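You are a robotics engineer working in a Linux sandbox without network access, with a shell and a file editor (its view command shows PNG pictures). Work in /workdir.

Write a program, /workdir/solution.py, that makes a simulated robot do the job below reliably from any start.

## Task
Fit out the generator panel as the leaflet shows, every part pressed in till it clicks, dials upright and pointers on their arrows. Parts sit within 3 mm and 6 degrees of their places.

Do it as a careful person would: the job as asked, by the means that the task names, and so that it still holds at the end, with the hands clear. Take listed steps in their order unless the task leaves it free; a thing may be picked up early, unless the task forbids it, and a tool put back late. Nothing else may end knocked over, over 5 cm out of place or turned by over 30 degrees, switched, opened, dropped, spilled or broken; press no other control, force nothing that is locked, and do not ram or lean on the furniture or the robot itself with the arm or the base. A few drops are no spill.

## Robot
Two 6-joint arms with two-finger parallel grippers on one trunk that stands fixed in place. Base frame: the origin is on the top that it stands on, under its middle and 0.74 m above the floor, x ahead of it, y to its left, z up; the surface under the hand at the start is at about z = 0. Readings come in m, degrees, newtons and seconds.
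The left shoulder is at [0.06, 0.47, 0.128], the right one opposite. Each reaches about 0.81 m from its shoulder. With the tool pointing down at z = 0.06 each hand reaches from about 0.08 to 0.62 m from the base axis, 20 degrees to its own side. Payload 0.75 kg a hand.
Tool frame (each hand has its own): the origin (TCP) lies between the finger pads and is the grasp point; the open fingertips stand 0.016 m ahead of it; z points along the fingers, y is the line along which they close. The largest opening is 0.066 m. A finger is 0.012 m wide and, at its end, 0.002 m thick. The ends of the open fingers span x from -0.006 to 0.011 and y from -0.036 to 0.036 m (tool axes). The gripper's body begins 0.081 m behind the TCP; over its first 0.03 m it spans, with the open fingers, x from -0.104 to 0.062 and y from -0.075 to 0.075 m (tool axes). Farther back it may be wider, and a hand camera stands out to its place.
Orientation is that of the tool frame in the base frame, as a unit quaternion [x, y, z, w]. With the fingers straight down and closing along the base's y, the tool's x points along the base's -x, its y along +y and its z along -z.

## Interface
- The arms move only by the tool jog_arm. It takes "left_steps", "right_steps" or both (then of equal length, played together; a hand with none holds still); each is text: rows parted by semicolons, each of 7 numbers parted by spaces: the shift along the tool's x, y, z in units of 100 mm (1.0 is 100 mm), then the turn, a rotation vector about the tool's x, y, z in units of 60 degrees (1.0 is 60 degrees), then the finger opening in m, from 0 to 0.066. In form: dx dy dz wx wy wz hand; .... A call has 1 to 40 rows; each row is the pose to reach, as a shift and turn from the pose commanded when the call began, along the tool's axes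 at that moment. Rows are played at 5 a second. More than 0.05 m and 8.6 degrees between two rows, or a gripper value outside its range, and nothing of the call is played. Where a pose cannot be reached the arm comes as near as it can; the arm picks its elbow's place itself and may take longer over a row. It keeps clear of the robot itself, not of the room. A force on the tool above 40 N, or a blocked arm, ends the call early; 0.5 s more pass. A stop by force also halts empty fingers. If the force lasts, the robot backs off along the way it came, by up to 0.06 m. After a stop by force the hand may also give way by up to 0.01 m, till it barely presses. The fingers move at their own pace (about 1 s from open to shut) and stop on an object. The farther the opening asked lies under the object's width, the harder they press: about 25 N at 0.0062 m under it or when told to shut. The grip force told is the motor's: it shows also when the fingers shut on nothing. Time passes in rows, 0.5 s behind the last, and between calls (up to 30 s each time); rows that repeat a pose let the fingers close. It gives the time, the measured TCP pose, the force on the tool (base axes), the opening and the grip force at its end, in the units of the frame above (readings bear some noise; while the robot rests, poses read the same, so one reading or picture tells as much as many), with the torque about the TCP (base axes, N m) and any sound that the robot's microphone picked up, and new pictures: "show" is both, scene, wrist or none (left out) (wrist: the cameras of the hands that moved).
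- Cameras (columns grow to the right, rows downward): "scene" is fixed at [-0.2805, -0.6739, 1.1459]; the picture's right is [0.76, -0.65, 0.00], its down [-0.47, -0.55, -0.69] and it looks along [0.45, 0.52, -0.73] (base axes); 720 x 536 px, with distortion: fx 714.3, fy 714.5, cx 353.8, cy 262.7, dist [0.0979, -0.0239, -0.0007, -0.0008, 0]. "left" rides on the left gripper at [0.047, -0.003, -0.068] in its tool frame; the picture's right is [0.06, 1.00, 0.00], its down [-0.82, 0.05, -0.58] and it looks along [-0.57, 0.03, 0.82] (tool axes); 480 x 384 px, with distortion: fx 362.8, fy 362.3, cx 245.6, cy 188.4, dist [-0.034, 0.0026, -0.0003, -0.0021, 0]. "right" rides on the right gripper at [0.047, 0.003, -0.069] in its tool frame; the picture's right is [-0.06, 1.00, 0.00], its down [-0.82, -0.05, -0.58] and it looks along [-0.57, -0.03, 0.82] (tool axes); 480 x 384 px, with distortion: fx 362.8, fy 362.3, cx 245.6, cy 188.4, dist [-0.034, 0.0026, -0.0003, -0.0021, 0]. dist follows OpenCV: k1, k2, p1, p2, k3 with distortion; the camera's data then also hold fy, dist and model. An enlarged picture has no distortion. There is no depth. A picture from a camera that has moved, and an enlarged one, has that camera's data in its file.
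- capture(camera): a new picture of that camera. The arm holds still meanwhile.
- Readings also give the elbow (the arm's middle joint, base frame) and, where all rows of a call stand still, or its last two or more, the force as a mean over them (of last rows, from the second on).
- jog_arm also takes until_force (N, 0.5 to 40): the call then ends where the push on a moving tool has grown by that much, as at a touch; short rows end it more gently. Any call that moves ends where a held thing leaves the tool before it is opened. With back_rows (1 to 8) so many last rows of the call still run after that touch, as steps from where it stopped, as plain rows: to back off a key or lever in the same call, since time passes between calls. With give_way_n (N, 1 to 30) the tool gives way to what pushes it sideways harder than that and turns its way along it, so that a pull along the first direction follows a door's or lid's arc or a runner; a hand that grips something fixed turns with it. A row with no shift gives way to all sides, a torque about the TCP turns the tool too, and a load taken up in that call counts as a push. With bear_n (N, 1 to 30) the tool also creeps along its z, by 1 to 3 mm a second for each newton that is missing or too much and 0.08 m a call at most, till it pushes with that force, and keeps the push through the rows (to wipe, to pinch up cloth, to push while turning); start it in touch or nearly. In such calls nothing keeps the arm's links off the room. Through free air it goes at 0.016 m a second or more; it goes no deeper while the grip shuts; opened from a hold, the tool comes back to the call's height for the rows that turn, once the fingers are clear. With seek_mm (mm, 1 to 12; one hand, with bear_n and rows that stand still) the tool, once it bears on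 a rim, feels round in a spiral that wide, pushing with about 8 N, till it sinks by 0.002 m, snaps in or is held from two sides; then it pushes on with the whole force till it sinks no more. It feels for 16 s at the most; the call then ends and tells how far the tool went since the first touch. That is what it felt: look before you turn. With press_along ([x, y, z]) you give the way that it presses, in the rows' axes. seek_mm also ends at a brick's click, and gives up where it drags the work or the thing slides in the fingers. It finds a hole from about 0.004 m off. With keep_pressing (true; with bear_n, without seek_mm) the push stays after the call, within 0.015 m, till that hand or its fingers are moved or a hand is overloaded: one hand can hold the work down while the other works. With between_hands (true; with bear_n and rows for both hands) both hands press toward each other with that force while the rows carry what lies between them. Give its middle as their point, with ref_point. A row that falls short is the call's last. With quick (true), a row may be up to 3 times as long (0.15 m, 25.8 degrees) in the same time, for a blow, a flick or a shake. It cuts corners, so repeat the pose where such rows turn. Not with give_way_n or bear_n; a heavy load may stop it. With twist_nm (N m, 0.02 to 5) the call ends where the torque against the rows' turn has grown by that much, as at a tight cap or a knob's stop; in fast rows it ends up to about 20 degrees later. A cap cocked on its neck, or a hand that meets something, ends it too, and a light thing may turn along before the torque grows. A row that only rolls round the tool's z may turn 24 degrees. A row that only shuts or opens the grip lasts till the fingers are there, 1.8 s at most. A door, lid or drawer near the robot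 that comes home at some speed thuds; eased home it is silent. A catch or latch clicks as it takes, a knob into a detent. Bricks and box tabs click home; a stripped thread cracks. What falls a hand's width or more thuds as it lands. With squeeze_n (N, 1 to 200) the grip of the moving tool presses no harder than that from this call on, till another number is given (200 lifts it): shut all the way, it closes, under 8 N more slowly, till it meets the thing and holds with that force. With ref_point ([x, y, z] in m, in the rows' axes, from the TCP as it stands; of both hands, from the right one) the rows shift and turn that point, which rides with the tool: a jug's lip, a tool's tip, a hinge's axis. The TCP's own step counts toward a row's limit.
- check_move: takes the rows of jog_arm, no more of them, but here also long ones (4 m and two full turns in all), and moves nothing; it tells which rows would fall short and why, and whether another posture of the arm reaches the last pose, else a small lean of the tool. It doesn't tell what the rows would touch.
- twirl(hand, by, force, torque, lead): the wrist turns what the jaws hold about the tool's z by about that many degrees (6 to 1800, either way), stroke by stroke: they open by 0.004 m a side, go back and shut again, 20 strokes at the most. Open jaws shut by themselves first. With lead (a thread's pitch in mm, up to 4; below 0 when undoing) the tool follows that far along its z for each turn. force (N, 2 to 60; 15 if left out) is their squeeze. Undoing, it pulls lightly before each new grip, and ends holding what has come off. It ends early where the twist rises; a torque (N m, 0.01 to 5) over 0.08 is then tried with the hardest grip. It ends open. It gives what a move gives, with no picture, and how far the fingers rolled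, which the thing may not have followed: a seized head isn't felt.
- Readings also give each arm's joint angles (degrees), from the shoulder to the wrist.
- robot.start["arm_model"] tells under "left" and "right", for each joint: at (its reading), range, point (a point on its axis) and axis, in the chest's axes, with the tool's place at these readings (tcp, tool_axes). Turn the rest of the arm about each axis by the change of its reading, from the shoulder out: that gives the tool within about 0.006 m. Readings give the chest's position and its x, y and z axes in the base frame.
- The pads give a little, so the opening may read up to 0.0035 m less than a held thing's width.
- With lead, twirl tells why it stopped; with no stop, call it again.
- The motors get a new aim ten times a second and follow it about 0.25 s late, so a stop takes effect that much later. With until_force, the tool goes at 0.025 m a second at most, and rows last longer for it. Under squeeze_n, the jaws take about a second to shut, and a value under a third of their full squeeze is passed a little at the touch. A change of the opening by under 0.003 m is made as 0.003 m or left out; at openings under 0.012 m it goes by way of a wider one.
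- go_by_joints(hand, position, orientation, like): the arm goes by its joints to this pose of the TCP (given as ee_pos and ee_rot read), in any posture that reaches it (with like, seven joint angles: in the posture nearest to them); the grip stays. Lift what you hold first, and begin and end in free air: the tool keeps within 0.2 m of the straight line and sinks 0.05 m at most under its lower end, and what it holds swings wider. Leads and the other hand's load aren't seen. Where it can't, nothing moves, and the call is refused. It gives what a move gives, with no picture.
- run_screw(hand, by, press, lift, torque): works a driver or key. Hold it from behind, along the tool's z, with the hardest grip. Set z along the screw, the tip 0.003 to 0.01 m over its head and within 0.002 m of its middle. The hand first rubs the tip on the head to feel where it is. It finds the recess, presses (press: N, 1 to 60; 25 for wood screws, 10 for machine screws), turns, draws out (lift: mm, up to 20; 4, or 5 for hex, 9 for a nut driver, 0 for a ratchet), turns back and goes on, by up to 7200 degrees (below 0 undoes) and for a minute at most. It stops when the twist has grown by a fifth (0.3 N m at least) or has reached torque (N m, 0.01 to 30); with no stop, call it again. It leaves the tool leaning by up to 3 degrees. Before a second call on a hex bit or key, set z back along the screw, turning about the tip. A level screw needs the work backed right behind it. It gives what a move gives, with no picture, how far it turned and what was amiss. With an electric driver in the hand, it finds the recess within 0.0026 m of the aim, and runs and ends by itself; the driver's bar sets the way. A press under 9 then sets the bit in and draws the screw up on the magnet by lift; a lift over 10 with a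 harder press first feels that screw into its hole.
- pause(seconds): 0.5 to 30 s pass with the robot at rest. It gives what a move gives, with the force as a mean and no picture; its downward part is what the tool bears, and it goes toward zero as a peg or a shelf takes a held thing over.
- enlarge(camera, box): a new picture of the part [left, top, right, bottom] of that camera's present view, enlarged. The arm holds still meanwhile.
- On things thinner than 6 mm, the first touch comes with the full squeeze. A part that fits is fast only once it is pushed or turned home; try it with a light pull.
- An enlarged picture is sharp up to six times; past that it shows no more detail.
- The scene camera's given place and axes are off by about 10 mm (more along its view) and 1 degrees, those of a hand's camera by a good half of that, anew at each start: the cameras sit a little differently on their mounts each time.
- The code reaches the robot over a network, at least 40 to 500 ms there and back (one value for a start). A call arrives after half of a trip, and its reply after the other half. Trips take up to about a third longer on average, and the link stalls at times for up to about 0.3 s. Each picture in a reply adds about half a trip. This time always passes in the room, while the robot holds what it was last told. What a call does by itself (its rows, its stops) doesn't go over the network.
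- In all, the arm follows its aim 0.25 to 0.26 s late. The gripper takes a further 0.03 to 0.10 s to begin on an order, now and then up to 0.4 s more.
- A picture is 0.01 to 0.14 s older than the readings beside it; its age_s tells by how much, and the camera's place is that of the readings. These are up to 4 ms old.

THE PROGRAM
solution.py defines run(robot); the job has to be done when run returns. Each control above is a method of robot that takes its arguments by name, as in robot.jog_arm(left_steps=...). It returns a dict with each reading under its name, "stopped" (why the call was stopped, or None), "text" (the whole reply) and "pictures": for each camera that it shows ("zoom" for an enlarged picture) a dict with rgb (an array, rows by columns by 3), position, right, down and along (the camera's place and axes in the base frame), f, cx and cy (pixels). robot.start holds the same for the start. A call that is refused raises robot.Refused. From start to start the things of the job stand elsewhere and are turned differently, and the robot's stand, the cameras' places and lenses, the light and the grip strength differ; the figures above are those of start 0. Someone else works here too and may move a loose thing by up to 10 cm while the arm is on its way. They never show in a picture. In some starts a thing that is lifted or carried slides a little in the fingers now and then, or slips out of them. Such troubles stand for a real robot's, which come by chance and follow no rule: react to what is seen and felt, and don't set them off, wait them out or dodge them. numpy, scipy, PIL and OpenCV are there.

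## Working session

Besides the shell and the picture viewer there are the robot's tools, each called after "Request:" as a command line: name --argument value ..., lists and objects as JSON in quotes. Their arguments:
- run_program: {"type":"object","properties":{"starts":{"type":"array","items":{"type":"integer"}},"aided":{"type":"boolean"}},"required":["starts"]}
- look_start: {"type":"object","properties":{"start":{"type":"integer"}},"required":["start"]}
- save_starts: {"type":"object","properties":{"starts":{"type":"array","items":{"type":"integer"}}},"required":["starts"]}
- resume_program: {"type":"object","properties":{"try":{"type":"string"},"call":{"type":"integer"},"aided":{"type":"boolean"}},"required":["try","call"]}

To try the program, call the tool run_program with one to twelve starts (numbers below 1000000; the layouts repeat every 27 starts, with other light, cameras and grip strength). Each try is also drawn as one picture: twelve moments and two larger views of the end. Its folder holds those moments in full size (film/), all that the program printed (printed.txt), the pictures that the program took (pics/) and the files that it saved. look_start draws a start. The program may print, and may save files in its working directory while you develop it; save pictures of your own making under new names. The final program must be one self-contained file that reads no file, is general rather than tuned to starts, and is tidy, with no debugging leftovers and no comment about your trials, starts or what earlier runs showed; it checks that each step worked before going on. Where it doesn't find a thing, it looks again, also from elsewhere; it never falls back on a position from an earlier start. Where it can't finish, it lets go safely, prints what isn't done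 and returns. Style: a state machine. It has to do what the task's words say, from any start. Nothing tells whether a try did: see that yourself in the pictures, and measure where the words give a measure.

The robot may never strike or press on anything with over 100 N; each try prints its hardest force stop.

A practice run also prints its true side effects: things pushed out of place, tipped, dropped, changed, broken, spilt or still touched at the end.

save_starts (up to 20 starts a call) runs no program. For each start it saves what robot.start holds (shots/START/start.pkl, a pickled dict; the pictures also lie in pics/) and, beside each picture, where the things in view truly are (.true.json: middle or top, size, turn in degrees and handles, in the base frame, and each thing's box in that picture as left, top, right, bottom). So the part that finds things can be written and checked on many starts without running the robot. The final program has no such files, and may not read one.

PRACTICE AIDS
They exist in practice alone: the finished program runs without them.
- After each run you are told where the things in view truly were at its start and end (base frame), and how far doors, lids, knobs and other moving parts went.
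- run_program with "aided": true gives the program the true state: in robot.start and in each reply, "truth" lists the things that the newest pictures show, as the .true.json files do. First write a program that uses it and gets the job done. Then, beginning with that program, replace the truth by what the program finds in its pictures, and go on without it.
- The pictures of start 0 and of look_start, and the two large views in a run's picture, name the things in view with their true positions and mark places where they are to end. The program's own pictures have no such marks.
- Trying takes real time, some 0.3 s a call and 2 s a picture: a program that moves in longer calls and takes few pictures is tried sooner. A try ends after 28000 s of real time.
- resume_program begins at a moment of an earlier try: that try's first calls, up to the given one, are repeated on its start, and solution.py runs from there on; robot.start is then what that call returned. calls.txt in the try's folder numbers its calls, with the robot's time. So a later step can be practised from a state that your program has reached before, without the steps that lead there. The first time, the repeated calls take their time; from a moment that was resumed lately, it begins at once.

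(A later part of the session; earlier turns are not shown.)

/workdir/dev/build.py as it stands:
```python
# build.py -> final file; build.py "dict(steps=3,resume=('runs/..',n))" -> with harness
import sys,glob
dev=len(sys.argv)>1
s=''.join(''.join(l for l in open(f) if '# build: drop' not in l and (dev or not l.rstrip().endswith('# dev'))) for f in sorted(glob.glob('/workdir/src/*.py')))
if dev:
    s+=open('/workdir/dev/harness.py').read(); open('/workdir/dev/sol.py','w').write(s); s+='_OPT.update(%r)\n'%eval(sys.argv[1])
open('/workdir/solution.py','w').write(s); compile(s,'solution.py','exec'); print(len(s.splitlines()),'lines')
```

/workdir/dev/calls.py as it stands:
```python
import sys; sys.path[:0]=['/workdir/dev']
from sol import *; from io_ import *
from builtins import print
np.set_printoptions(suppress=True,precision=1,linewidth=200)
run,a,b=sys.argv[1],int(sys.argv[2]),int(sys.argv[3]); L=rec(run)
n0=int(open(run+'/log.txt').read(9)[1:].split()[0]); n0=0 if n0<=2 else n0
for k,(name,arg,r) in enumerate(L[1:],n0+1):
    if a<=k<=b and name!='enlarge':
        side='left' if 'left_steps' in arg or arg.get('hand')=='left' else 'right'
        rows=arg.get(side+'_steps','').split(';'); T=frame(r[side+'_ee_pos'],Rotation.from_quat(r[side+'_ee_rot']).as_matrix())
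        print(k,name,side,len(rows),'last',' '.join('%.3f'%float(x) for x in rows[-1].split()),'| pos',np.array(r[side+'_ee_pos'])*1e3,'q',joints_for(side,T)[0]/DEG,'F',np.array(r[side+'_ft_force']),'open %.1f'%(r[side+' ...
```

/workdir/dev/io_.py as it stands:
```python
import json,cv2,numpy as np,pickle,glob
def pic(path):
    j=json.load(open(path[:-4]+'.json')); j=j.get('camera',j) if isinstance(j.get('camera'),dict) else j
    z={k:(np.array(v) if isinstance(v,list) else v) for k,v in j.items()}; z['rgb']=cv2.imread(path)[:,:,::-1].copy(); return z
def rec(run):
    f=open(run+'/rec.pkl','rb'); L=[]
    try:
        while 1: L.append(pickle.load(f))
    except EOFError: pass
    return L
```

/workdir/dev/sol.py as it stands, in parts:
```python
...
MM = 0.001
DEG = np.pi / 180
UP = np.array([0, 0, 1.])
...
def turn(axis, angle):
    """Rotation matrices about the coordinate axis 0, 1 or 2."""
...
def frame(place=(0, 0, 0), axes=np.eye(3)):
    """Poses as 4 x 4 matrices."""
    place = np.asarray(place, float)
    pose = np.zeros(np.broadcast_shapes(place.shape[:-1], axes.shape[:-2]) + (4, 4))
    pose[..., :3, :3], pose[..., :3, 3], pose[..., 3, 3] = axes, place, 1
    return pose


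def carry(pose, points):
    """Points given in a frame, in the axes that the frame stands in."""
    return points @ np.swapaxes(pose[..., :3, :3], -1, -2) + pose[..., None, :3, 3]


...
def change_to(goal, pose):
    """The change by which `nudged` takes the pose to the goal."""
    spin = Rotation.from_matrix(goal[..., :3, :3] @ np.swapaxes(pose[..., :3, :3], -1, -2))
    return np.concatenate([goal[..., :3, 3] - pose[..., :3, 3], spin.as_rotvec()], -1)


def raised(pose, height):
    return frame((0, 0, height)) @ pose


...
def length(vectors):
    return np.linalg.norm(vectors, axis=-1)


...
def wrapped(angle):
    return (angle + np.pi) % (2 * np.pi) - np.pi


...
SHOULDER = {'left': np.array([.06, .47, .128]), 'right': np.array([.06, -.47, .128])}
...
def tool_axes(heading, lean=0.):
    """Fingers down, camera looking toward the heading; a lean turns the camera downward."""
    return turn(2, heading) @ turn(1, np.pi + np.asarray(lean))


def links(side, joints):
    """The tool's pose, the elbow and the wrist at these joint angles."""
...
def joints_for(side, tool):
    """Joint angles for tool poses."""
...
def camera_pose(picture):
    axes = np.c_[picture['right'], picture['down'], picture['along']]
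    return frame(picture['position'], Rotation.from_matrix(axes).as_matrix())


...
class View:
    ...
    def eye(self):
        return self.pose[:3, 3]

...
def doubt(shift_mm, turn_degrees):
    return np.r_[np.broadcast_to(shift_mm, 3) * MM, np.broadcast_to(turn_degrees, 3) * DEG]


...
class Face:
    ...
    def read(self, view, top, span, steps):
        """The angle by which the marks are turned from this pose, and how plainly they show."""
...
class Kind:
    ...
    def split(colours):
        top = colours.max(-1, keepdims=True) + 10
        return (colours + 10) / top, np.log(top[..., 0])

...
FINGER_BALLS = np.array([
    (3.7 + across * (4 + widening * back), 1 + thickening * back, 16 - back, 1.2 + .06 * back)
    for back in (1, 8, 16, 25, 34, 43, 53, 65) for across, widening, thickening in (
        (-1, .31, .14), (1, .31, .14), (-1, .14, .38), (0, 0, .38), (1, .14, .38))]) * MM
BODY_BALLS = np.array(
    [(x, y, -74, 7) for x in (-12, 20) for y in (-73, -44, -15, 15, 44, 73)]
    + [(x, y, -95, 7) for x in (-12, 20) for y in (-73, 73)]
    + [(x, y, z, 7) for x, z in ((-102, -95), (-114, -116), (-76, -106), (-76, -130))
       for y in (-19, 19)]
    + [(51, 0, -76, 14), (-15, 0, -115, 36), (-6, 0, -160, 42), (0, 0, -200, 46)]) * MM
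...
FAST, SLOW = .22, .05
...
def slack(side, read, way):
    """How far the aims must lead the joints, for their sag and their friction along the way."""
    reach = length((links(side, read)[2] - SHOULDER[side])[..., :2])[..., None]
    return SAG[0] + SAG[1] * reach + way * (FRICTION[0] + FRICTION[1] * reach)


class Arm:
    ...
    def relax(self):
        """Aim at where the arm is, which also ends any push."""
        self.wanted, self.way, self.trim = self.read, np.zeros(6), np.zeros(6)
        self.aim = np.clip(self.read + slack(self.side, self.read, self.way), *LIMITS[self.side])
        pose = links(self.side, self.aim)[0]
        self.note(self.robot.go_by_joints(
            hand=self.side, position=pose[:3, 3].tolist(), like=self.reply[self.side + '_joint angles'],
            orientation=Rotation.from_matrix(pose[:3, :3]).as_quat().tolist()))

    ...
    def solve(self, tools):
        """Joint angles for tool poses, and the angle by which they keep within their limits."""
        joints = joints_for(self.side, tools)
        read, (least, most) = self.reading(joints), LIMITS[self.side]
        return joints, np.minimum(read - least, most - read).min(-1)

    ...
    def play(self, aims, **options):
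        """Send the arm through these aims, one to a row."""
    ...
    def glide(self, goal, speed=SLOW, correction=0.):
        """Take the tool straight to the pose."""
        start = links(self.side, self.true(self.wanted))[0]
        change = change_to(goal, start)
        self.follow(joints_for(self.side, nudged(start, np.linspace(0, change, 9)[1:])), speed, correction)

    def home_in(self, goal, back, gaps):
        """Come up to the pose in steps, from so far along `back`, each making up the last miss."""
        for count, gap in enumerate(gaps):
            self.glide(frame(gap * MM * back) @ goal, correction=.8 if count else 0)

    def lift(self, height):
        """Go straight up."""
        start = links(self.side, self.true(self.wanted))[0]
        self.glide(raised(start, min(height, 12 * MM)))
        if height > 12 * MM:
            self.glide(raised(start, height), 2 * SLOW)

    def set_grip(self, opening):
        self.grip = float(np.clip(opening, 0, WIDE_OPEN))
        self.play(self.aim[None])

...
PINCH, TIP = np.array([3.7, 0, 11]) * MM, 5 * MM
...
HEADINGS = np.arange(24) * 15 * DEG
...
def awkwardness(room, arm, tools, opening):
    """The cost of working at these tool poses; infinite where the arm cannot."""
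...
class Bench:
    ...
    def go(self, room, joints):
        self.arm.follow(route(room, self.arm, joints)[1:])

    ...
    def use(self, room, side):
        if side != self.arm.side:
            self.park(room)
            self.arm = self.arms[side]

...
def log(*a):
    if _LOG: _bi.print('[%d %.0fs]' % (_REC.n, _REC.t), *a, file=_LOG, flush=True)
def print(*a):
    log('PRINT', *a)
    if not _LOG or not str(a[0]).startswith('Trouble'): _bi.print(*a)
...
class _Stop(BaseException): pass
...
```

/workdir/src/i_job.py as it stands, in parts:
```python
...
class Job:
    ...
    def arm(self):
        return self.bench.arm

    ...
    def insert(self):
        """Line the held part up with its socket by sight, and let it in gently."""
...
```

View /workdir/v/m.jpg

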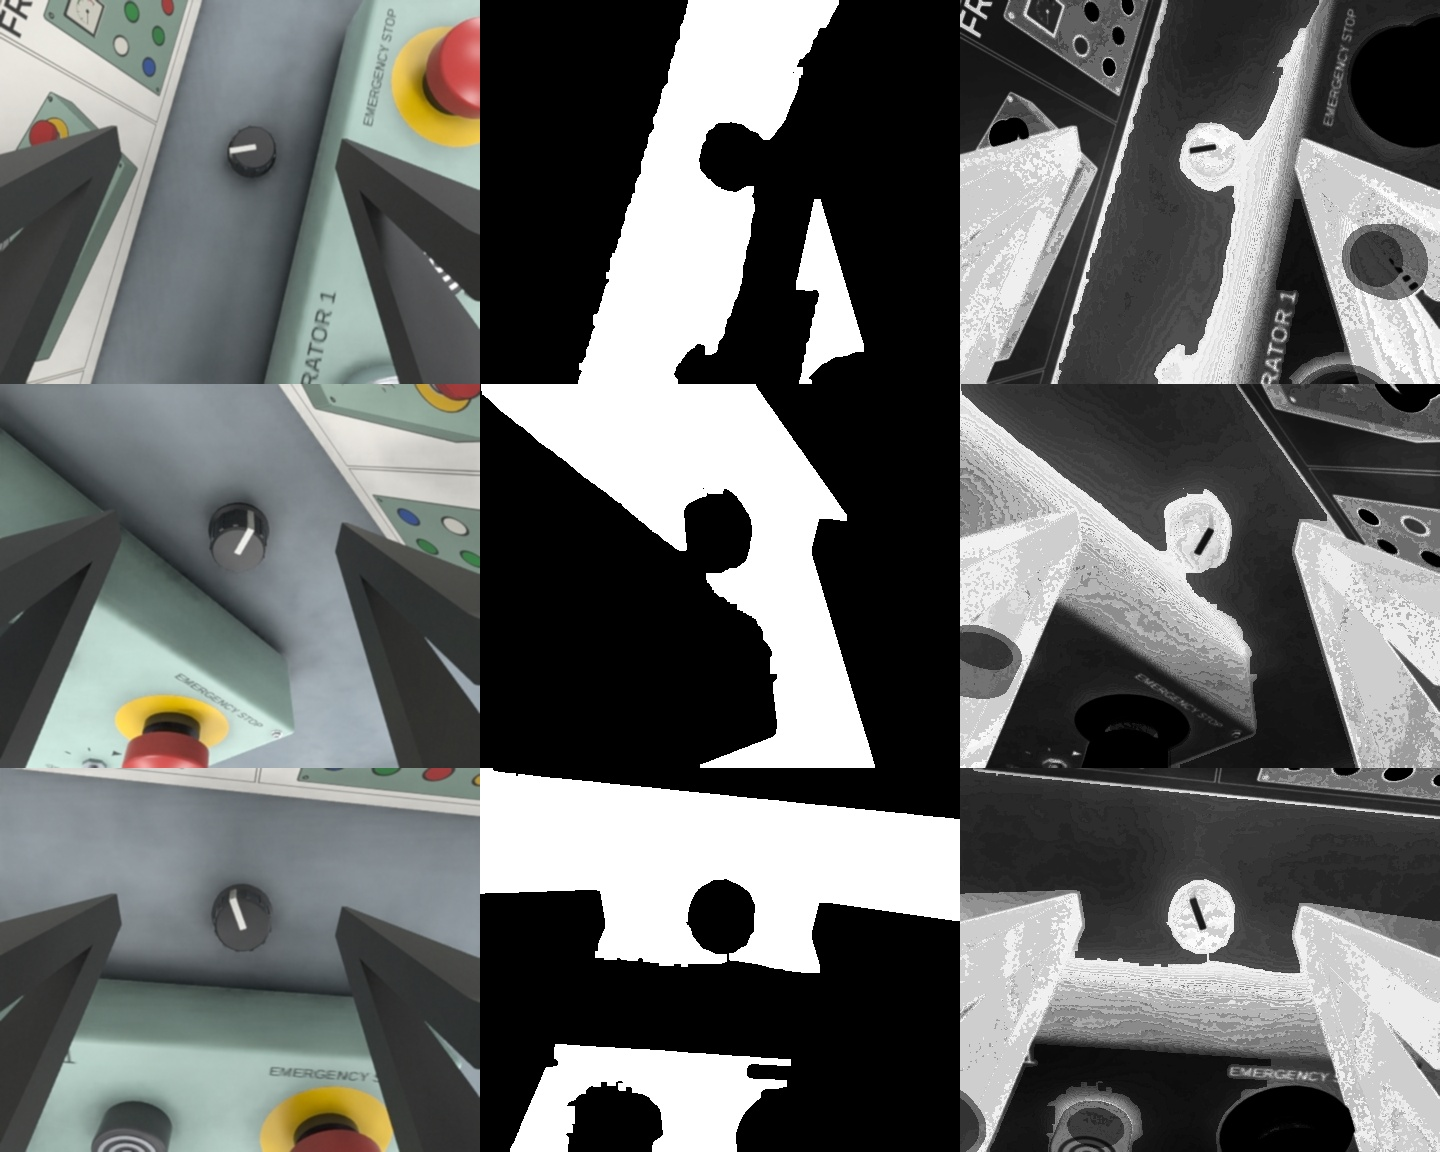

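```bash
cd /workdir/dev && sed -i 's/joints_for(side,T)\[0\]/joints_for(side,T)/' calls.py && cat > /tmp/t.py <<'EOF'
from kept import *
def selfgap(side,q,opening=.066):
    tool,elbow,wrist=links(side,q); finger=FINGER_BALLS+(0,opening/2,0,0)
    balls=np.vstack([BODY_BALLS[:-2],finger,finger*(1,-1,1,1)]); c=carry(tool,balls[:,:3])
    up=(turn(2,q[0])@turn(1,q[1]))[:,2]
    t=np.clip((c-SHOULDER[side])@up,0,.3); d=length(c-SHOULDER[side]-t[:,None]*up)-balls[:,3]
    k=d.argmin(); return d[k]*1e3,balls[k]*1e3,t[k]*1e3
import glob
allq=[]
for run in sorted(glob.glob('/workdir/runs/02[5-8]_start*')):
    try: L=rec(run)
    except Exception as e: continue
    for k,(name,arg,r) in enumerate(L[1:],1):
        if name!='jog_arm': continue
        side='left' if 'left_steps' in arg else 'right'
        T=frame(r[side+'_ee_pos'],Rotation.from_quat(r[side+'_ee_rot']).as_matrix()); q=joints_for(side,T)
        g=selfgap(side,q)
        if "robot's body" in r['text']: print('BAD',run[-11:],k,side,q/DEG,'%.0f'%g[0],g[1],'%.0f'%g[2],T[:3,3]*1e3)
        else: allq.append((g[0],run[-11:],k,q/DEG,g[1],g[2]))
allq.sort(key=lambda e:e[0])
for e in allq[:12]: print('ok %.0f'%e[0],*e[1:])
EOF
cp /tmp/t.py t_self.py; python3 t_self.py
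```

```text
BAD /027_start0 668 left [ 17.65  -5.6  158.86 -69.93  56.39 147.53] 116 [ 20. -73. -95.   7.] 0 [263.4 370.7  40. ]
BAD /027_start0 1028 left [ -77.01   20.67   97.75   26.52   73.64 -129.95] 303 [-12.  73. -95.   7.] 142 [231.8 106.   67.2]
BAD /027_start0 1029 left [ -77.01   20.67   97.75   26.52   73.64 -129.95] 303 [-12.  73. -95.   7.] 142 [231.8 106.   67.2]
BAD /027_start0 1030 left [ -77.01   20.67   97.75   26.52   73.64 -129.95] 303 [-12.  73. -95.   7.] 142 [231.8 106.   67.2]
BAD 028_start10 71 left [ 20.63 -69.44 138.83 -16.99 113.97 -77.98] 64 [-0.61 34.14 15.    1.26] 46 [ 84.7 422.3 202.7]
BAD 028_start10 156 left [-25.9  -45.96 137.83 -16.98 115.06 -39.21] 56 [-0.44 34.38 15.    1.26] 35 [ 68.7 407.  199.3]
BAD 028_start10 248 left [ 36.86 -65.51 137.75  14.63 119.48  40.34] 49 [ -0.44 -34.38  15.     1.26] 51 [ 29.7 502.2 207.8]
BAD 028_start14 1541 left [-61.31 -47.77 138.59 -22.21 117.49 -34.36] 62 [-0.44 34.38 15.    1.26] 44 [ 12.4 417.4 206.7]
BAD 028_start14 1625 left [-60.39 -47.   138.    15.7  115.87  39.42] 52 [ -0.44 -34.38  15.     1.26] 38 [117.6 467.1 199.4]
ok 49 028_start14 1426 [ -0.17 -42.67 137.11 -10.91 118.56 -11.8 ] [ 7.84 34.38 15.    1.26] 39.37143661738682
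ok 49 028_start14 1425 [ -0.17 -42.7  137.07 -10.9  118.52 -11.81] [ 7.84 34.38 15.    1.26] 39.24403819166542
ok 49 028_start14 1423 [ -0.3  -42.5  136.98 -10.93 118.41 -11.8 ] [ 7.84 34.38 15.    1.26] 38.81354820962335
ok 52 028_start14 1627 [-60.37 -47.1  138.02  15.71 115.82  39.35] [ -0.44 -34.38  15.     1.26] 37.56610589988151
ok 52 028_start14 1628 [-60.37 -47.1  138.02  15.71 115.82  39.35] [ -0.44 -34.38  15.     1.26] 37.56610589988151
ok 62 028_start14 1543 [-61.5  -47.92 138.64 -22.21 117.46 -34.82] [-0.44 34.38 15.    1.26] 43.72777677153437
ok 62 028_start14 1544 [-61.52 -47.9  138.64 -22.21 117.44 -34.84] [-0.44 34.38 15.    1.26] 43.66666188980285
ok 62 028_start14 1545 [-61.52 -47.9  138.64 -22.21 117.44 -34.84] [-0.44 34.38 15.    1.26] 43.66666188980285
ok 62 028_start14 1546 [-61.52 -47.9  138.64 -22.21 117.44 -34.84] [-0.44 34.38 15.    1.26] 43.66666188980285
ok 63 /028_start2 84 [ 59.51 -44.1  134.61  14.95 118.    31.68] [  7.84 -34.38  15.     1.26] 48.388066160015704
ok 63 028_start22 83 [ 60.1  -61.52 135.51  13.08 114.32  65.44] [ -0.44 -34.38  15.     1.26] 42.08454581920835
ok 66 /028_start0 86 [ 33.1  -68.65 136.87 -18.64 117.83 -66.34] [-0.44 34.38 15.    1.26] 57.75945537537734
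```

```bash
cd /workdir && cat > /tmp/t.py <<'EOF'
import sys; sys.path.insert(0,'/workdir/dev')
from kept import *
rows=[]
for run in sorted(glob.glob('/workdir/runs/028_start*')):
    L=rec(run)
    for k,(name,arg,r) in enumerate(L[1:],1):
        if name!='jog_arm': continue
        side='left' if 'left_steps' in arg else 'right'
        T=frame(r[side+'_ee_pos'],Rotation.from_quat(r[side+'_ee_rot']).as_matrix()); q=joints_for(side,T)
        rows.append((*(q/DEG),T[2,3]))
A=np.array(rows); low=A[A[:,6]<.09]
print(np.percentile(low[:,2]+low[:,4],[50,90,99,100]),np.percentile(A[:,2]+A[:,4],[50,90,99,100]))
print(low[:,:6].min(0),low[:,:6].max(0))
EOF
python3 /tmp/t.py; python3 dev/calls.py runs/028_start2 293 343 | cut -c1-230; sed -n '/^\[293 /,/^\[343 /p' runs/028_start2/log.txt | cut -c1-200
```

```text
[167.8  194.56 208.32 222.05] [167.98 199.01 221.27 257.81]
[ -75.29  -26.65   17.04 -114.68   12.01 -163.05] [ 75.84  65.65 157.89 108.77 113.32 160.08]
294 jog_arm left 22 last -2.575 -2.257 -1.265 0.377 0.002 -1.828 0.005 | pos [161.5 134.  162.1] q [-67.   -1.2 104.9 -11.3  75.4 -72.1] F [  6.  -12.3   2.4] open 11.8  
295 jog_arm left 4 last 0.306 0.048 0.486 -0.037 0.040 -0.225 0.005 | pos [120.3 130.7 132.3] q [-72.3  -1.1 111.1 -14.1  68.9 -88.7] F [ 1.1 -1.1  5.1] open 11.8  
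297 jog_arm left 4 last -0.025 -0.005 0.148 -0.002 0.004 -0.003 0.005 | pos [120.5 130.  116.7] q [-72.4   0.1 112.8 -14.3  66.  -88.1] F [ 1.1 -0.8  5.7] open 11.8  
298 jog_arm left 2 last -0.014 0.001 0.062 -0.002 0.003 -0.002 0.005 | pos [119.5 129.2 109.3] q [-72.4   1.  113.2 -14.7  65.2 -87.9] F [ 1.5 -1.7  5. ] open 11.8  
300 jog_arm left 2 last -0.026 -0.001 0.046 0.002 -0.001 -0.001 0.005 | pos [119.6 129.7 104.7] q [-72.4   1.1 114.1 -14.9  63.9 -87.5] F [-0.1 -2.8  6.5] open 11.8  
301 jog_arm left 2 last -0.019 -0.003 0.038 -0.002 -0.002 -0.002 0.005 | pos [120.7 129.2 101.5] q [-72.2   1.5 114.3 -15.   63.4 -87.2] F [-0.2 -2.1  5.2] open 11.8  
302 jog_arm left 2 last -0.011 0.003 0.031 -0.002 -0.002 -0.002 0.005 | pos [121.4 129.1  97.3] q [-72.1   1.9 114.7 -15.1  62.7 -86.7] F [ 0.3 -1.5  4.6] open 11.8  
303 jog_arm left 5 last -0.018 0.004 0.080 -0.001 -0.002 -0.003 0.005 | pos [121.3 129.9  89.7] q [-72.    2.4 115.6 -15.4  61.2 -86.6] F [ 1.3 -4.3  5.6] open 11.8  
305 jog_arm left 14 last 0.000 -0.000 -0.000 -0.000 0.000 -0.000 0.005 | pos [120.9 129.1  82.9] q [-72.1   2.7 116.8 -15.9  59.  -86. ] F [ 1.3  4.6 27.2] open 11.8  {'bear_n': 20}
306 go_by_joints left 1 last  | pos [121.  129.2  83.2] q [-72.1   2.7 116.8 -15.9  59.1 -86. ] F [ 1.6 -1.5  3.7] open 11.8  
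307 jog_arm left 1 last 0.000 0.000 0.000 0.000 0.000 0.000 0.023 | pos [121.  129.2  83.2] q [-72.1   2.7 116.8 -15.9  59.1 -86. ] F [ 0.1 -2.6  0.5] open 22.7  
308 jog_arm left 4 last 0.043 -0.018 -0.178 0.014 0.001 0.005 0.023 | pos [120.9 130.5  92.4] q [-72.    1.8 116.  -15.6  61.  -86.4] F [-0.4  0.5 -8.5] open 22.7  
309 jog_arm left 4 last 0.086 -0.002 -0.331 -0.001 0.003 0.004 0.023 | pos [120.9 130.7 126.6] q [-72.   -1.  112.2 -14.7  67.3 -88.4] F [ 0.6  0.4 -7.8] open 22.7  
311 jog_arm left 2 last -0.022 0.002 -0.047 0.001 0.063 -0.007 0.023 | pos [123.  131.5 130.8] q [-69.6  -1.2 112.2 -18.5  68.3 -84.7] F [-2.5 -1.7 -6.5] open 22.7  
312 jog_arm left 1 last 0.000 0.000 0.000 0.000 -0.000 0.000 0.000 | pos [123.1 131.3 131.2] q [-69.5  -1.1 112.1 -18.6  68.4 -84.6] F [ 0.1  0.7 -7.2] open 0.0  
313 jog_arm left 4 last -0.090 0.023 0.267 -0.027 -0.003 -0.013 0.000 | pos [124.1 129.7 117.9] q [-69.4  -0.1 113.6 -19.2  65.7 -83.8] F [ 0.6 -0.7  6.7] open 0.0  
314 jog_arm left 2 last -0.025 0.009 0.081 -0.001 -0.001 0.001 0.000 | pos [123.9 130.5 109.4] q [-69.3   0.5 114.7 -19.5  64.1 -83.2] F [ 0.4 -1.2  4.4] open 0.0  
315 jog_arm left 2 last -0.017 0.001 0.058 -0.001 -0.002 0.000 0.000 | pos [124.2 130.3 103.1] q [-69.4   1.1 115.2 -19.5  63.2 -83. ] F [ 1.7 -1.6  5.4] open 0.0  
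316 jog_arm left 14 last -0.000 -0.000 0.000 -0.000 0.000 0.000 0.000 | pos [125.8 128.7  96.7] q [-69.2   1.3 116.3 -19.9  60.8 -81.8] F [ 2.9  5.4 26. ] open 0.0  {'bear_n': 22}
317 go_by_joints left 1 last  | pos [125.9 128.7  97. ] q [-69.2   1.3 116.3 -19.9  60.8 -81.8] F [1.4 1.1 4.7] open 0.0  
318 jog_arm left 4 last 0.054 -0.018 -0.174 0.014 -0.000 0.006 0.000 | pos [125.8 129.6 105.7] q [-69.2   0.6 115.3 -19.6  62.8 -82.5] F [-0.7  0.7 -7.2] open 0.0  
319 jog_arm left 4 last 0.076 -0.006 -0.229 -0.001 0.002 0.003 0.000 | pos [125.8 129.7 131.2] q [-69.2  -1.5 112.5 -18.8  67.2 -84.2] F [-0.7  1.1 -6.9] open 0.0  
320 jog_arm left 1 last 0.000 -0.000 0.000 -0.000 -0.000 -0.000 0.029 | pos [126.  129.2 132.2] q [-69.1  -1.4 112.3 -18.9  67.4 -84. ] F [ 1.3 -3.5 -3.9] open 29.0  
322 jog_arm left 2 last -0.012 0.027 0.082 -0.045 -0.001 -0.006 0.029 | pos [124.4 132.3 132.2] q [-69.3  -1.4 112.1 -18.5  68.6 -84.1] F [-3.4 10.9 -3.8] open 29.0  
323 jog_arm left 1 last -0.000 0.000 0.000 0.000 -0.000 -0.000 0.000 | pos [124.2 131.8 131.8] q [-69.3  -1.2 112.  -18.6  68.7 -84.1] F [-3.6 10.8 -2.2] open 0.0  
324 jog_arm left 4 last -0.054 0.021 0.186 -0.004 0.002 -0.004 0.000 | pos [124.2 130.3 117.7] q [-69.4  -0.1 113.7 -19.1  65.7 -83.2] F [ 1.4 -1.7  6.4] open 0.0  
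325 jog_arm left 2 last -0.024 0.005 0.078 -0.001 0.000 -0.003 0.000 | pos [123.5 130.5 109. ] q [-69.4   0.6 114.6 -19.4  64.4 -82.8] F [-0.2  1.   3.5] open 0.0  
326 jog_arm left 2 last -0.022 -0.000 0.052 0.002 -0.001 -0.002 0.000 | pos [123.5 129.7 103.9] q [-69.4   1.3 114.9 -19.7  63.6 -82.5] F [ 0.3 -1.4  5.8] open 0.0  
327 jog_arm left 14 last -0.000 0.000 0.000 0.000 -0.000 -0.000 0.000 | pos [125.3 127.6  97.8] q [-69.1   1.1 116.5 -20.6  60.4 -80.9] F [ 0.5 -0.5  3.3] open 0.5 stopped in row 6 (left hand): the force on the tool passed its lim
328 go_by_joints left 1 last  | pos [125.3 127.6  97.9] q [-69.1   1.1 116.5 -20.6  60.4 -80.9] F [ 1.  -0.6  2.2] open 0.3  
329 jog_arm left 4 last 0.055 -0.020 -0.174 0.014 -0.000 0.006 0.000 | pos [125.3 129.5 107.1] q [-69.1   0.3 115.5 -20.   62.6 -82. ] F [ 1.2  1.1 -8.8] open 0.0  
330 jog_arm left 4 last 0.078 -0.009 -0.229 -0.001 0.002 0.003 0.000 | pos [124.6 129.4 130.8] q [-69.1  -1.6 112.9 -19.5  66.8 -83. ] F [-0.3  0.1 -7.8] open 0.0  
331 jog_arm left 1 last -0.000 0.000 0.000 0.000 0.000 -0.000 0.029 | pos [124.6 128.6 132.3] q [-69.1  -1.6 112.6 -19.5  67.  -83. ] F [ 0.2 -0.2 -7.6] open 29.0  
333 jog_arm left 2 last -0.020 0.037 0.099 -0.058 -0.008 -0.004 0.029 | pos [123.6 131.5 131.6] q [-69.3  -1.1 112.  -18.8  68.6 -83.6] F [-2.4 10.3 -3.7] open 29.0  
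334 jog_arm left 1 last 0.000 -0.000 0.000 -0.000 -0.000 -0.000 0.000 | pos [123.5 131.4 131.8] q [-69.4  -1.1 111.9 -18.7  68.7 -83.7] F [-2.3  8.9 -2.3] open 0.0  
335 jog_arm left 4 last -0.052 0.021 0.180 -0.002 0.002 -0.003 0.000 | pos [123.5 129.8 117.9] q [-69.5  -0.  113.5 -19.1  65.8 -82.9] F [ 1.5 -0.9  5.9] open 0.0  
336 jog_arm left 2 last -0.027 0.007 0.080 -0.003 -0.000 0.000 0.000 | pos [123.2 129.8 109. ] q [-69.6   0.7 114.5 -19.4  64.2 -82.2] F [ 1.2 -1.3  6.8] open 0.0  
337 jog_arm left 2 last -0.022 0.004 0.053 -0.003 -0.000 -0.002 0.000 | pos [122.9 130.7 102. ] q [-69.6   1.5 114.9 -19.4  63.8 -82.1] F [ 0.8 -1.8  4.9] open 0.0  
338 jog_arm left 14 last 0.000 0.000 0.000 -0.000 0.000 -0.000 0.000 | pos [125.1 128.1  97.4] q [-69.2   1.5 116.  -20.1  61.3 -80.7] F [ 0.1 -1.5  0. ] open 0.0 stopped in row 6 (left hand): the force on the tool passed its limi
339 go_by_joints left 1 last  | pos [125.1 128.2  97.4] q [-69.2   1.5 116.  -20.1  61.3 -80.7] F [-0.1 -0.7  0.7] open 0.0  
340 jog_arm left 4 last 0.054 -0.018 -0.174 0.014 -0.000 0.006 0.000 | pos [124.6 130.5 106.5] q [-69.2   0.6 115.2 -19.6  63.3 -81.5] F [-0.6  0.1 -8.7] open 0.0  
341 jog_arm left 4 last 0.077 -0.006 -0.229 -0.001 0.002 0.003 0.000 | pos [124.7 130.1 130.9] q [-69.2  -1.3 112.4 -19.1  67.7 -83.2] F [ 0.3  0.9 -8. ] open 0.0  
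342 jog_arm left 1 last 0.000 -0.000 0.000 -0.000 -0.000 -0.000 0.029 | pos [124.8 130.  132.5] q [-69.2  -1.2 112.  -19.   68.2 -82.8] F [-2.   0.1 -8.1] open 29.0  
[293 486s] == insert bulb cpu 49
[296 493s] panel share 0.83 [-1.18 -0.76  0.13  0.06  0.38  0.06]
[299 496s] panel share 0.79 [ 0.2  -0.01  0.06  0.18  0.09 -0.01]
[302 499s] at mouth [-0.45  0.57  0.73  0.23 -0.04  0.24]
[303 501s] dipped 6.8 [-0.21 -0.28 -0.18  0.22 -0.21 -0.16]
[304 501s] panel share 0.78 [-0.32 -0.05  0.51 -0.07 -0.35  0.02]
[304 501s] entered 6.2 [-0.08  0.27  3.76]
[304 501s] == press bulb cpu 50
[306 506s] pressed False short -3.0
[309 510s] == verify bulb cpu 50
[310 510s] verify False paint 0.33 share 0.82 [ 0.18 -0.14  0.43  0.07 -0.32  0.  ]
[310 510s] == push bulb cpu 50
[317 520s] pushed False [-1.82  1.66  0.34  1.09  0.38 -0.01]
[320 524s] == verify bulb cpu 50
[321 524s] verify False paint 0.33 share 0.86 [-0.16  0.11  0.2  -0.16 -0.32 -0.  ]
[321 524s] == push bulb cpu 50
[327 533s]    < jog_arm stopped in row 6 (left hand): the force on the tool passed its limit at 44 N (the readings are from after the stop); the commanded pose is now the measured one
[328 534s] pushed False [-0.76  2.92 -0.23  1.87  0.15  0.11]
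[331 538s] == verify bulb cpu 50
[332 538s] verify False paint 0.34 share 0.93 [-0.45 -0.17  0.79 -0.34  0.16  0.  ]
[332 538s] == push bulb cpu 50
[338 546s]    < jog_arm heard: snap | stopped in row 6 (left hand): the force on the tool passed its limit at 45 N (the readings are from after the stop); the commanded pose is now the measured one
[339 546s] pushed True [-1.18  2.08 -0.03  1.15  0.15  0.15]
[342 551s] == verify bulb cpu 50
[343 551s] verify True paint 0.35 share 0.88 [-0.19 -0.23 -0.24 -0.17 -0.14 -0.  ]
```

```bash
cd /workdir && cat > dev/t_stiff.py <<'EOF'
from kept import *
def jac(side,q):
    T=links(side,q)[0]; Ts=links(side,q+1e-5*np.eye(6))[0]
    return change_to(Ts,np.broadcast_to(T,Ts.shape)).T/1e-5
out=[]
for run in sorted(glob.glob('/workdir/runs/028_start*')):
    L=rec(run); cmd={}; D={'left':[],'right':[]}
    for k,(name,arg,r) in enumerate(L[1:],1):
        if name=='go_by_joints':
            side=arg['hand']; cmd[side]=frame(arg['position'],Rotation.from_quat(arg['orientation']).as_matrix())
        elif name=='jog_arm':
            side='left' if 'left_steps' in arg else 'right'
            if 'bear_n' in arg or r['stopped'] or 'reach' in r['text']: cmd[side]=None; continue
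            row=np.array(arg[side+'_steps'].split(';')[-1].split(),float)
            cmd[side]=cmd[side]@frame(row[:3]*.1,Rotation.from_rotvec(row[3:6]*60*DEG).as_matrix())
        else: continue
        T=frame(r[side+'_ee_pos'],Rotation.from_quat(r[side+'_ee_rot']).as_matrix()); q=joints_for(side,T)
        tau=-jac(side,q).T@np.r_[r[side+'_ft_force'],r[side+'_moment']]
        D[side].append(np.r_[wrapped(joints_for(side,cmd[side])-q)-slack(side,q,np.zeros(6)),tau,q])
    for side,d in D.items():
        d=np.array(d); s=''
        for j in range(6):
            x,y=d[:,j],d[:,6+j]; ok=np.abs(x)<3*DEG
            for _ in range(3):
                p=np.polyfit(y[ok],x[ok],1); e=x-np.polyval(p,y); ok=np.abs(e)<2.5*e[ok].std()
            s+=' %6.1f(r%.2f,o%+.2f,t%.2f)'%(1/p[0],np.corrcoef(x[ok],y[ok])[0,1],p[1]/DEG,y.std())
        print(run[-7:],side[0],s)
EOF
cd dev && python3 t_stiff.py
```

```text
_start0 l   914.4(r0.21,o-0.01,t0.59)  171.6(r0.82,o+0.03,t2.14)  362.6(r0.86,o+0.02,t2.75) -1609.8(r-0.04,o-0.03,t0.33) -2823.4(r-0.09,o-0.02,t1.34)   27.1(r0.34,o-0.00,t0.04)
_start0 r   748.5(r0.34,o-0.02,t0.72)  256.1(r0.57,o+0.14,t2.52)  407.6(r0.78,o-0.16,t3.30) 5600.7(r0.01,o+0.06,t0.36) -8411.9(r-0.05,o+0.11,t2.08)   17.1(r0.36,o-0.03,t0.03)
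start10 l   711.6(r0.28,o+0.02,t0.50)  154.0(r0.72,o+0.06,t1.74)  381.0(r0.84,o-0.02,t2.47) -361.5(r-0.18,o-0.04,t0.25) -5755.4(r-0.07,o+0.02,t1.51)   29.7(r0.28,o-0.00,t0.04)
start10 r  3817.9(r0.07,o+0.02,t0.72)  328.3(r0.32,o+0.03,t1.88)  515.0(r0.64,o-0.15,t3.11)  384.2(r0.18,o-0.00,t0.28) -1574.0(r-0.24,o+0.11,t2.32)   82.9(r0.11,o+0.02,t0.04)
start14 l  1079.7(r0.19,o-0.01,t0.57)  169.3(r0.64,o+0.11,t1.77)  387.3(r0.77,o-0.03,t2.47) -1740.7(r-0.04,o-0.03,t0.25) 3305.6(r0.08,o+0.01,t1.70)   45.7(r0.18,o+0.01,t0.04)
start14 r  1467.3(r0.08,o-0.20,t0.70)  604.2(r0.15,o-0.12,t1.65)  450.6(r0.61,o-0.12,t3.14)  464.0(r0.14,o+0.14,t0.25) -10274.2(r-0.03,o+0.21,t2.31)   20.7(r0.23,o-0.17,t0.03)
_start2 l   588.5(r0.36,o-0.00,t0.53)  144.9(r0.87,o+0.06,t1.82)  363.0(r0.82,o+0.01,t2.41) -548.3(r-0.18,o-0.04,t0.33) 2186.3(r0.11,o+0.02,t1.36)   21.9(r0.36,o+0.01,t0.04)
_start2 r   872.7(r0.36,o-0.15,t0.75)  302.1(r0.41,o-0.01,t2.21)  456.7(r0.78,o+0.21,t3.43)  716.4(r0.07,o+0.19,t0.27) -2760.1(r-0.14,o-0.12,t2.25)   28.6(r0.21,o-0.16,t0.04)
start22 l   561.5(r0.39,o+0.01,t0.49)  133.2(r0.91,o+0.01,t1.90)  339.9(r0.85,o+0.00,t2.16) -1643.3(r-0.05,o+0.01,t0.28) 2792.0(r0.08,o-0.01,t1.20)   38.4(r0.22,o-0.02,t0.04)
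start22 r   912.1(r0.28,o-0.02,t0.58)  273.1(r0.45,o+0.03,t2.30)  436.2(r0.81,o-0.12,t3.17)  700.2(r0.12,o+0.03,t0.30) -3326.4(r-0.16,o+0.07,t2.21)   28.0(r0.26,o+0.02,t0.03)
_start3 l  1275.0(r0.16,o-0.00,t0.43)  142.7(r0.87,o+0.07,t1.99)  410.7(r0.80,o+0.02,t2.34) 1462.5(r0.07,o-0.01,t0.26) -4042.0(r-0.08,o-0.01,t1.42)   26.9(r0.27,o+0.03,t0.03)
_start3 r   697.0(r0.37,o-0.05,t0.60)  303.2(r0.45,o+0.06,t2.25)  479.4(r0.78,o-0.06,t2.97) -394.0(r-0.18,o-0.03,t0.30) -4938.3(r-0.08,o+0.05,t2.07)   54.4(r0.15,o+0.01,t0.04)
```

```bash
cd /workdir && cat > dev/x_stiff.py <<'EOF'
def experiment(job):
    bench=job.bench; rows=[]
    for side,spots in (('left',[(-80,25,0,0),(0,-35,1,20),(75,25,2,-20),(-100,-35,3,10)]),('right',[(75,25,0,0),(75,-35,1,-15),(10,25,2,20)])):
        room=bench.room(); bench.use(room,side); arm=bench.arm
        for x,y,k,lean in spots:
            top=carry(bench.panel.pose,np.array([x,y,0])*MM)[0]
            axes=tool_axes(HEADINGS,lean*DEG); tools=frame(top-axes@(PINCH+TIP*UP),axes)
            costs=awkwardness(room,arm,raised(tools,25*MM),0); order=np.argsort(costs); goal=tools[order[min(3*k,np.isfinite(costs).sum()-1)]]
            if not np.isfinite(costs).any(): continue
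            bench.go(room,arm.solve(raised(goal,45*MM))[0]); arm.set_grip(0); arm.home_in(goal,UP,(20,10,4))
            try:
                for d in [(0,0,-6),(0,0,-12),(0,0,-18),(4,0,-18),(-4,0,-18),(0,4,-18),(0,-4,-18),(0,0,-22)]:
                    arm.glide(frame(np.array(d)*MM)@goal,SLOW/2); arm.play(np.tile(arm.aim,(3,1)))
                    r=arm.reply; rows.append((side,x,y,d,arm.read.copy(),arm.aim.copy(),np.array(r[side+'_ft_force']),np.array(r[side+'_moment'])))
                    log(d,(arm.aim-arm.read-slack(side,arm.read,np.zeros(6)))/DEG,r[side+'_ft_force'],r[side+'_moment'],change_to(arm.tool,goal)/doubt(1,1))
            except Trouble as e: log(e)
            arm.relax(); arm.lift(45*MM)
    _pk.dump(rows,open('stiff.pkl','wb'))
experiment(job); raise _Stop()
EOF
python3 dev/build.py "dict(resume=('runs/028_start0',104),setup=open('/workdir/dev/x_stiff.py').read())"
```

```text
2218 lines
```

Request:
resume_program --try "028_start0" --call 104

```text
start 0: the program ran to its end; ended at 440 s after 107 calls; force stops 2, the hardest at 45 N; side effects: none; picture: runs/029_start0/film.png
truly, at the start (base frame, m): generator panel middle [0.24, 0.128, 0.033], turned 179.0 degrees; square speed meter middle [0.43, 0.423, 0.02], turned -36.0 degrees; round oil gauge middle [0.443, -0.134, 0.02], turned -105.0 degrees; alarm buzzer middle [0.278, 0.352, 0.017], turned 99.0 degrees; red mushroom button middle [0.265, -0.169, 0.024], turned 39.0 degrees; panel bulb middle [0.182, 0.301, 0.007], turned 164.0 degrees; panel bulb middle [0.311, -0.058, 0.007], turned -119.0 degrees; panel bulb middle [0.453, 0.178, 0.007], turned 123.0 degrees; panel bulb middle [0.332, 0.28, 0.007], turned -160.0 degrees; white lamp lens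 middle [0.236, -0.078, 0.014], turned 117.0 degrees; green lamp lens middle [0.416, 0.282, 0.014], turned 5.0 degrees; orange lamp lens middle [0.362, -0.158, 0.014], turned 8.0 degrees; red lamp lens middle [0.302, 0.444, 0.014], turned -50.0 degrees; blue push button middle [0.415, -0.03, 0.013], turned -25.0 degrees; green push button middle [0.569, 0.459, 0.013], turned -81.0 degrees; red push button middle [0.199, -0.148, 0.013], turned 158.0 degrees
truly, at the end (base frame, m): generator panel middle [0.24, 0.128, 0.033], turned 179.0 degrees; square speed meter middle [0.43, 0.423, 0.02], turned -36.0 degrees; round oil gauge middle [0.443, -0.134, 0.02], turned -105.0 degrees; alarm buzzer middle [0.278, 0.352, 0.017], turned 99.0 degrees; panel bulb middle [0.182, 0.301, 0.007], turned 164.0 degrees; panel bulb middle [0.332, 0.28, 0.007], turned -160.0 degrees; white lamp lens middle [0.236, -0.078, 0.014], turned 117.0 degrees; green lamp lens middle [0.416, 0.282, 0.014], turned 5.0 degrees; orange lamp lens middle [0.362, -0.158, 0.014], turned 8.0 degrees; red lamp lens middle [0.302, 0.444, 0.014], turned -50.0 degrees; blue push button middle [0.415, -0.03, 0.013], turned -25.0 degrees; green push button middle [0.569, 0.459, 0.013], turned -81.0 degrees; red push button middle [0.199, -0.148, 0.013], turned 158.0 degrees; yellow push button middle [0.408, 0.499, 0.013], turned -111.0 degrees; black pointer knob middle [0.345, 0.376, 0.009], turned -169.0 degrees; grey pointer knob middle [0.624, -0.171, 0.009], turned -178.0 degrees
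```

```bash
cd /workdir && cut -c1-210 runs/029_start0/log.txt
```

```text
[113 272s] (0, 0, -6) [ 0.03  1.38  0.83 -0.01 -0.94 -0.14] [1.1, -3.6, 17.6] [0.48, 0.25, 0.02] [-0.18 -0.54 -0.84 -0.16  0.02 -0.16]
[115 275s] (0, 0, -12) [ 0.01  2.22  0.7   0.06 -1.09 -0.2 ] [0.7, 0.9, 23.2] [0.55, 0.38, 0.01] [-0.3  -0.35 -0.91 -0.66 -0.26 -0.17]
[117 278s] (0, 0, -18) [ 0.06  2.93  0.77 -0.06 -1.47 -0.11] [-2.0, 3.4, 32.7] [0.71, 0.48, -0.01] [-0.3  -0.36 -1.06 -0.93 -0.57 -0.18]
[119 281s] (4, 0, -18) [ 0.49  3.18 -0.26  0.3  -0.81  0.15] [-16.6, 18.0, 20.7] [0.02, -0.01, -0.03] [ 1.05 -1.17 -1.09 -1.26 -0.4   0.04]
[121 284s] (-4, 0, -18) [-0.47  1.07  0.66  0.06 -0.31 -0.72] [5.9, -6.2, 14.3] [0.35, 0.36, -0.01] [ 0.76 -1.2  -0.9  -1.93 -1.13  0.04]
[123 287s] (0, 4, -18) [ 0.36  0.98  0.83  0.35 -0.29 -0.13] [3.8, -9.4, 13.5] [0.38, 0.21, -0.01] [ 0.83 -1.01 -0.82 -2.15 -0.98 -0.08]
[125 291s] (0, -4, -18) [-0.33  3.17 -0.2   0.09 -0.65 -0.35] [-12.6, 19.8, 19.4] [-0.08, 0.03, -0.04] [ 1.68 -2.76 -0.8  -1.29 -0.64  0.28]
[127 294s] (0, 0, -22) [ 0.2   1.84  0.99  0.06 -1.13  0.19] [0.7, -1.6, 21.6] [0.58, 0.34, -0.03] [ 1.67 -2.68 -0.68 -1.8  -1.04  0.27]
[139 318s] (0, 0, -6) [-0.28  1.76  0.59  0.19 -0.94 -0.23] [0.4, 6.9, 26.8] [0.44, 0.45, -0.31] [ 0.46 -0.82  1.28 -0.92  0.16 -0.04]
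[141 321s] (0, 0, -12) [-0.37  2.47  0.96  0.25 -1.59  0.  ] [1.0, 10.2, 37.4] [0.51, 0.61, -0.34] [ 1.1  -1.88  1.25 -1.4   0.06  0.06]
[142 322s]    < jog_arm stopped in row 3 (left hand): the force on the tool passed its limit at 45 N (the readings are from after the stop); the commanded pose is now the measured one
[143 323s] the left arm was halted: stopped in row 3 (left hand): the force on the tool passed its limit at 45 N (the readings are from after the stop); the commanded pose is now the measured one
[154 344s] (0, 0, -6) [-0.12  1.5   0.94 -0.26 -0.94  0.43] [0.5, 4.7, 22.3] [0.68, 0.23, -0.19] [ 0.11 -1.19  0.71 -0.69 -0.08  0.15]
[156 347s] (0, 0, -12) [-0.29  2.24  1.14 -0.04 -1.26  0.4 ] [0.6, 8.6, 32.9] [0.89, 0.27, -0.17] [ 0.89 -2.37  0.45 -1.39 -0.1   0.31]
[157 349s]    < jog_arm stopped in row 4 (left hand): the force on the tool passed its limit at 44 N (the readings are from after the stop); the commanded pose is now the measured one
[158 350s] the left arm was halted: stopped in row 4 (left hand): the force on the tool passed its limit at 44 N (the readings are from after the stop); the commanded pose is now the measured one
[169 369s] (0, 0, -6) [ 0.09  1.8   0.42 -0.02 -0.57  0.33] [3.4, -2.0, 19.7] [0.49, 0.38, -0.11] [-0.43  0.08  0.46 -0.66 -0.02  0.2 ]
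[171 372s] (0, 0, -12) [ 0.07  2.55  0.47  0.   -0.96  0.5 ] [0.4, 0.9, 26.0] [0.58, 0.44, -0.09] [-0.46  0.16  0.31 -0.96 -0.28  0.34]
[173 375s] (0, 0, -18) [-0.03  3.17  0.71  0.19 -1.59  0.31] [-4.1, 6.6, 36.0] [0.68, 0.61, -0.15] [-0.39  0.04  0.18 -1.32 -0.32  0.25]
[175 378s] (4, 0, -18) [ 0.17  3.17  0.09  0.45 -1.2   0.1 ] [-19.0, 16.0, 22.7] [0.16, 0.14, -0.01] [ 2.1  -1.45  0.28 -1.48 -0.22 -0.08]
[177 381s] (-4, 0, -18) [-0.5   1.17  1.06 -0.19 -0.52 -0.21] [9.2, -4.2, 17.4] [0.31, 0.31, -0.13] [ 1.8  -1.58  0.54 -1.96 -1.58  0.2 ]
[179 384s] (0, 4, -18) [ 0.25  1.5   0.69  0.51 -0.02 -0.1 ] [5.4, -7.1, 17.1] [0.31, 0.26, -0.1] [ 1.84 -1.42  0.51 -2.49 -1.4  -0.11]
[181 388s] (0, -4, -18) [-0.62  3.53 -0.42  0.09 -0.4  -0.29] [-15.0, 20.1, 23.2] [-0.03, -0.11, 0.04] [ 2.1  -1.97  0.3  -1.7  -0.95  0.3 ]
[183 391s] (0, 0, -22) [-0.12  2.75  1.14  0.31 -1.49  0.23] [0.5, 1.6, 33.6] [0.59, 0.44, -0.1] [ 2.27 -1.98  0.18 -1.94 -0.87  0.31]
[194 413s] (0, 0, -6) [-0.24  0.08 -1.13  0.16  0.65  0.09] [11.5, 26.7, 4.4] [-0.35, 0.11, 0.12] [ 0.05  1.87  1.73  0.67 -0.5  -0.05]
[196 416s] (0, 0, -12) [-0.23  0.54 -0.9   0.12  0.34 -0.12] [8.8, 20.6, 6.5] [-0.41, 0.12, 0.05] [ 0.06  2.    1.83  1.   -0.59 -0.16]
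[198 420s] (0, 0, -18) [-0.23  1.88 -2.24  0.12  1.14 -0.09] [8.7, 18.8, 10.4] [-0.46, 0.17, 0.12] [ 0.06  1.95  1.79  1.63 -0.85 -0.4 ]
[200 422s] (4, 0, -18) [-0.57  3.4  -1.6  -0.62  0.42  0.09] [-11.2, -24.0, 10.6] [0.2, -0.02, -0.1] [ 0.62  2.72  1.68  1.5  -0.    0.25]
[202 426s] (-4, 0, -18) [ 0.28  1.27 -1.33 -0.32  1.01  0.55] [8.4, 18.1, 8.1] [-0.28, 0.25, 0.11] [ 0.5   2.58  1.66  2.19 -0.64 -0.39]
[204 429s] (0, 4, -18) [-0.04  4.33 -3.44 -0.6   1.66  0.67] [-8.9, -24.4, 10.9] [0.18, -0.06, -0.06] [ 1.27  5.19  1.62  1.82 -0.19 -0.29]
[206 432s] (0, -4, -18) [-0.37  0.76 -0.3  -0.38  0.66 -0.15] [10.1, 26.1, 8.0] [-0.16, 0.1, 0.04] [ 0.79  1.31  1.89  2.22 -0.53 -0.41]
[208 435s] (0, 0, -22) [-0.04  3.51 -1.08 -0.55  0.25  0.05] [-9.5, -25.1, 13.1] [0.25, 0.08, -0.07] [ 1.21  2.46  1.44  1.83 -0.18 -0.37]
[211 440s] real 291 s, cpu 1 s, 251 MB
```

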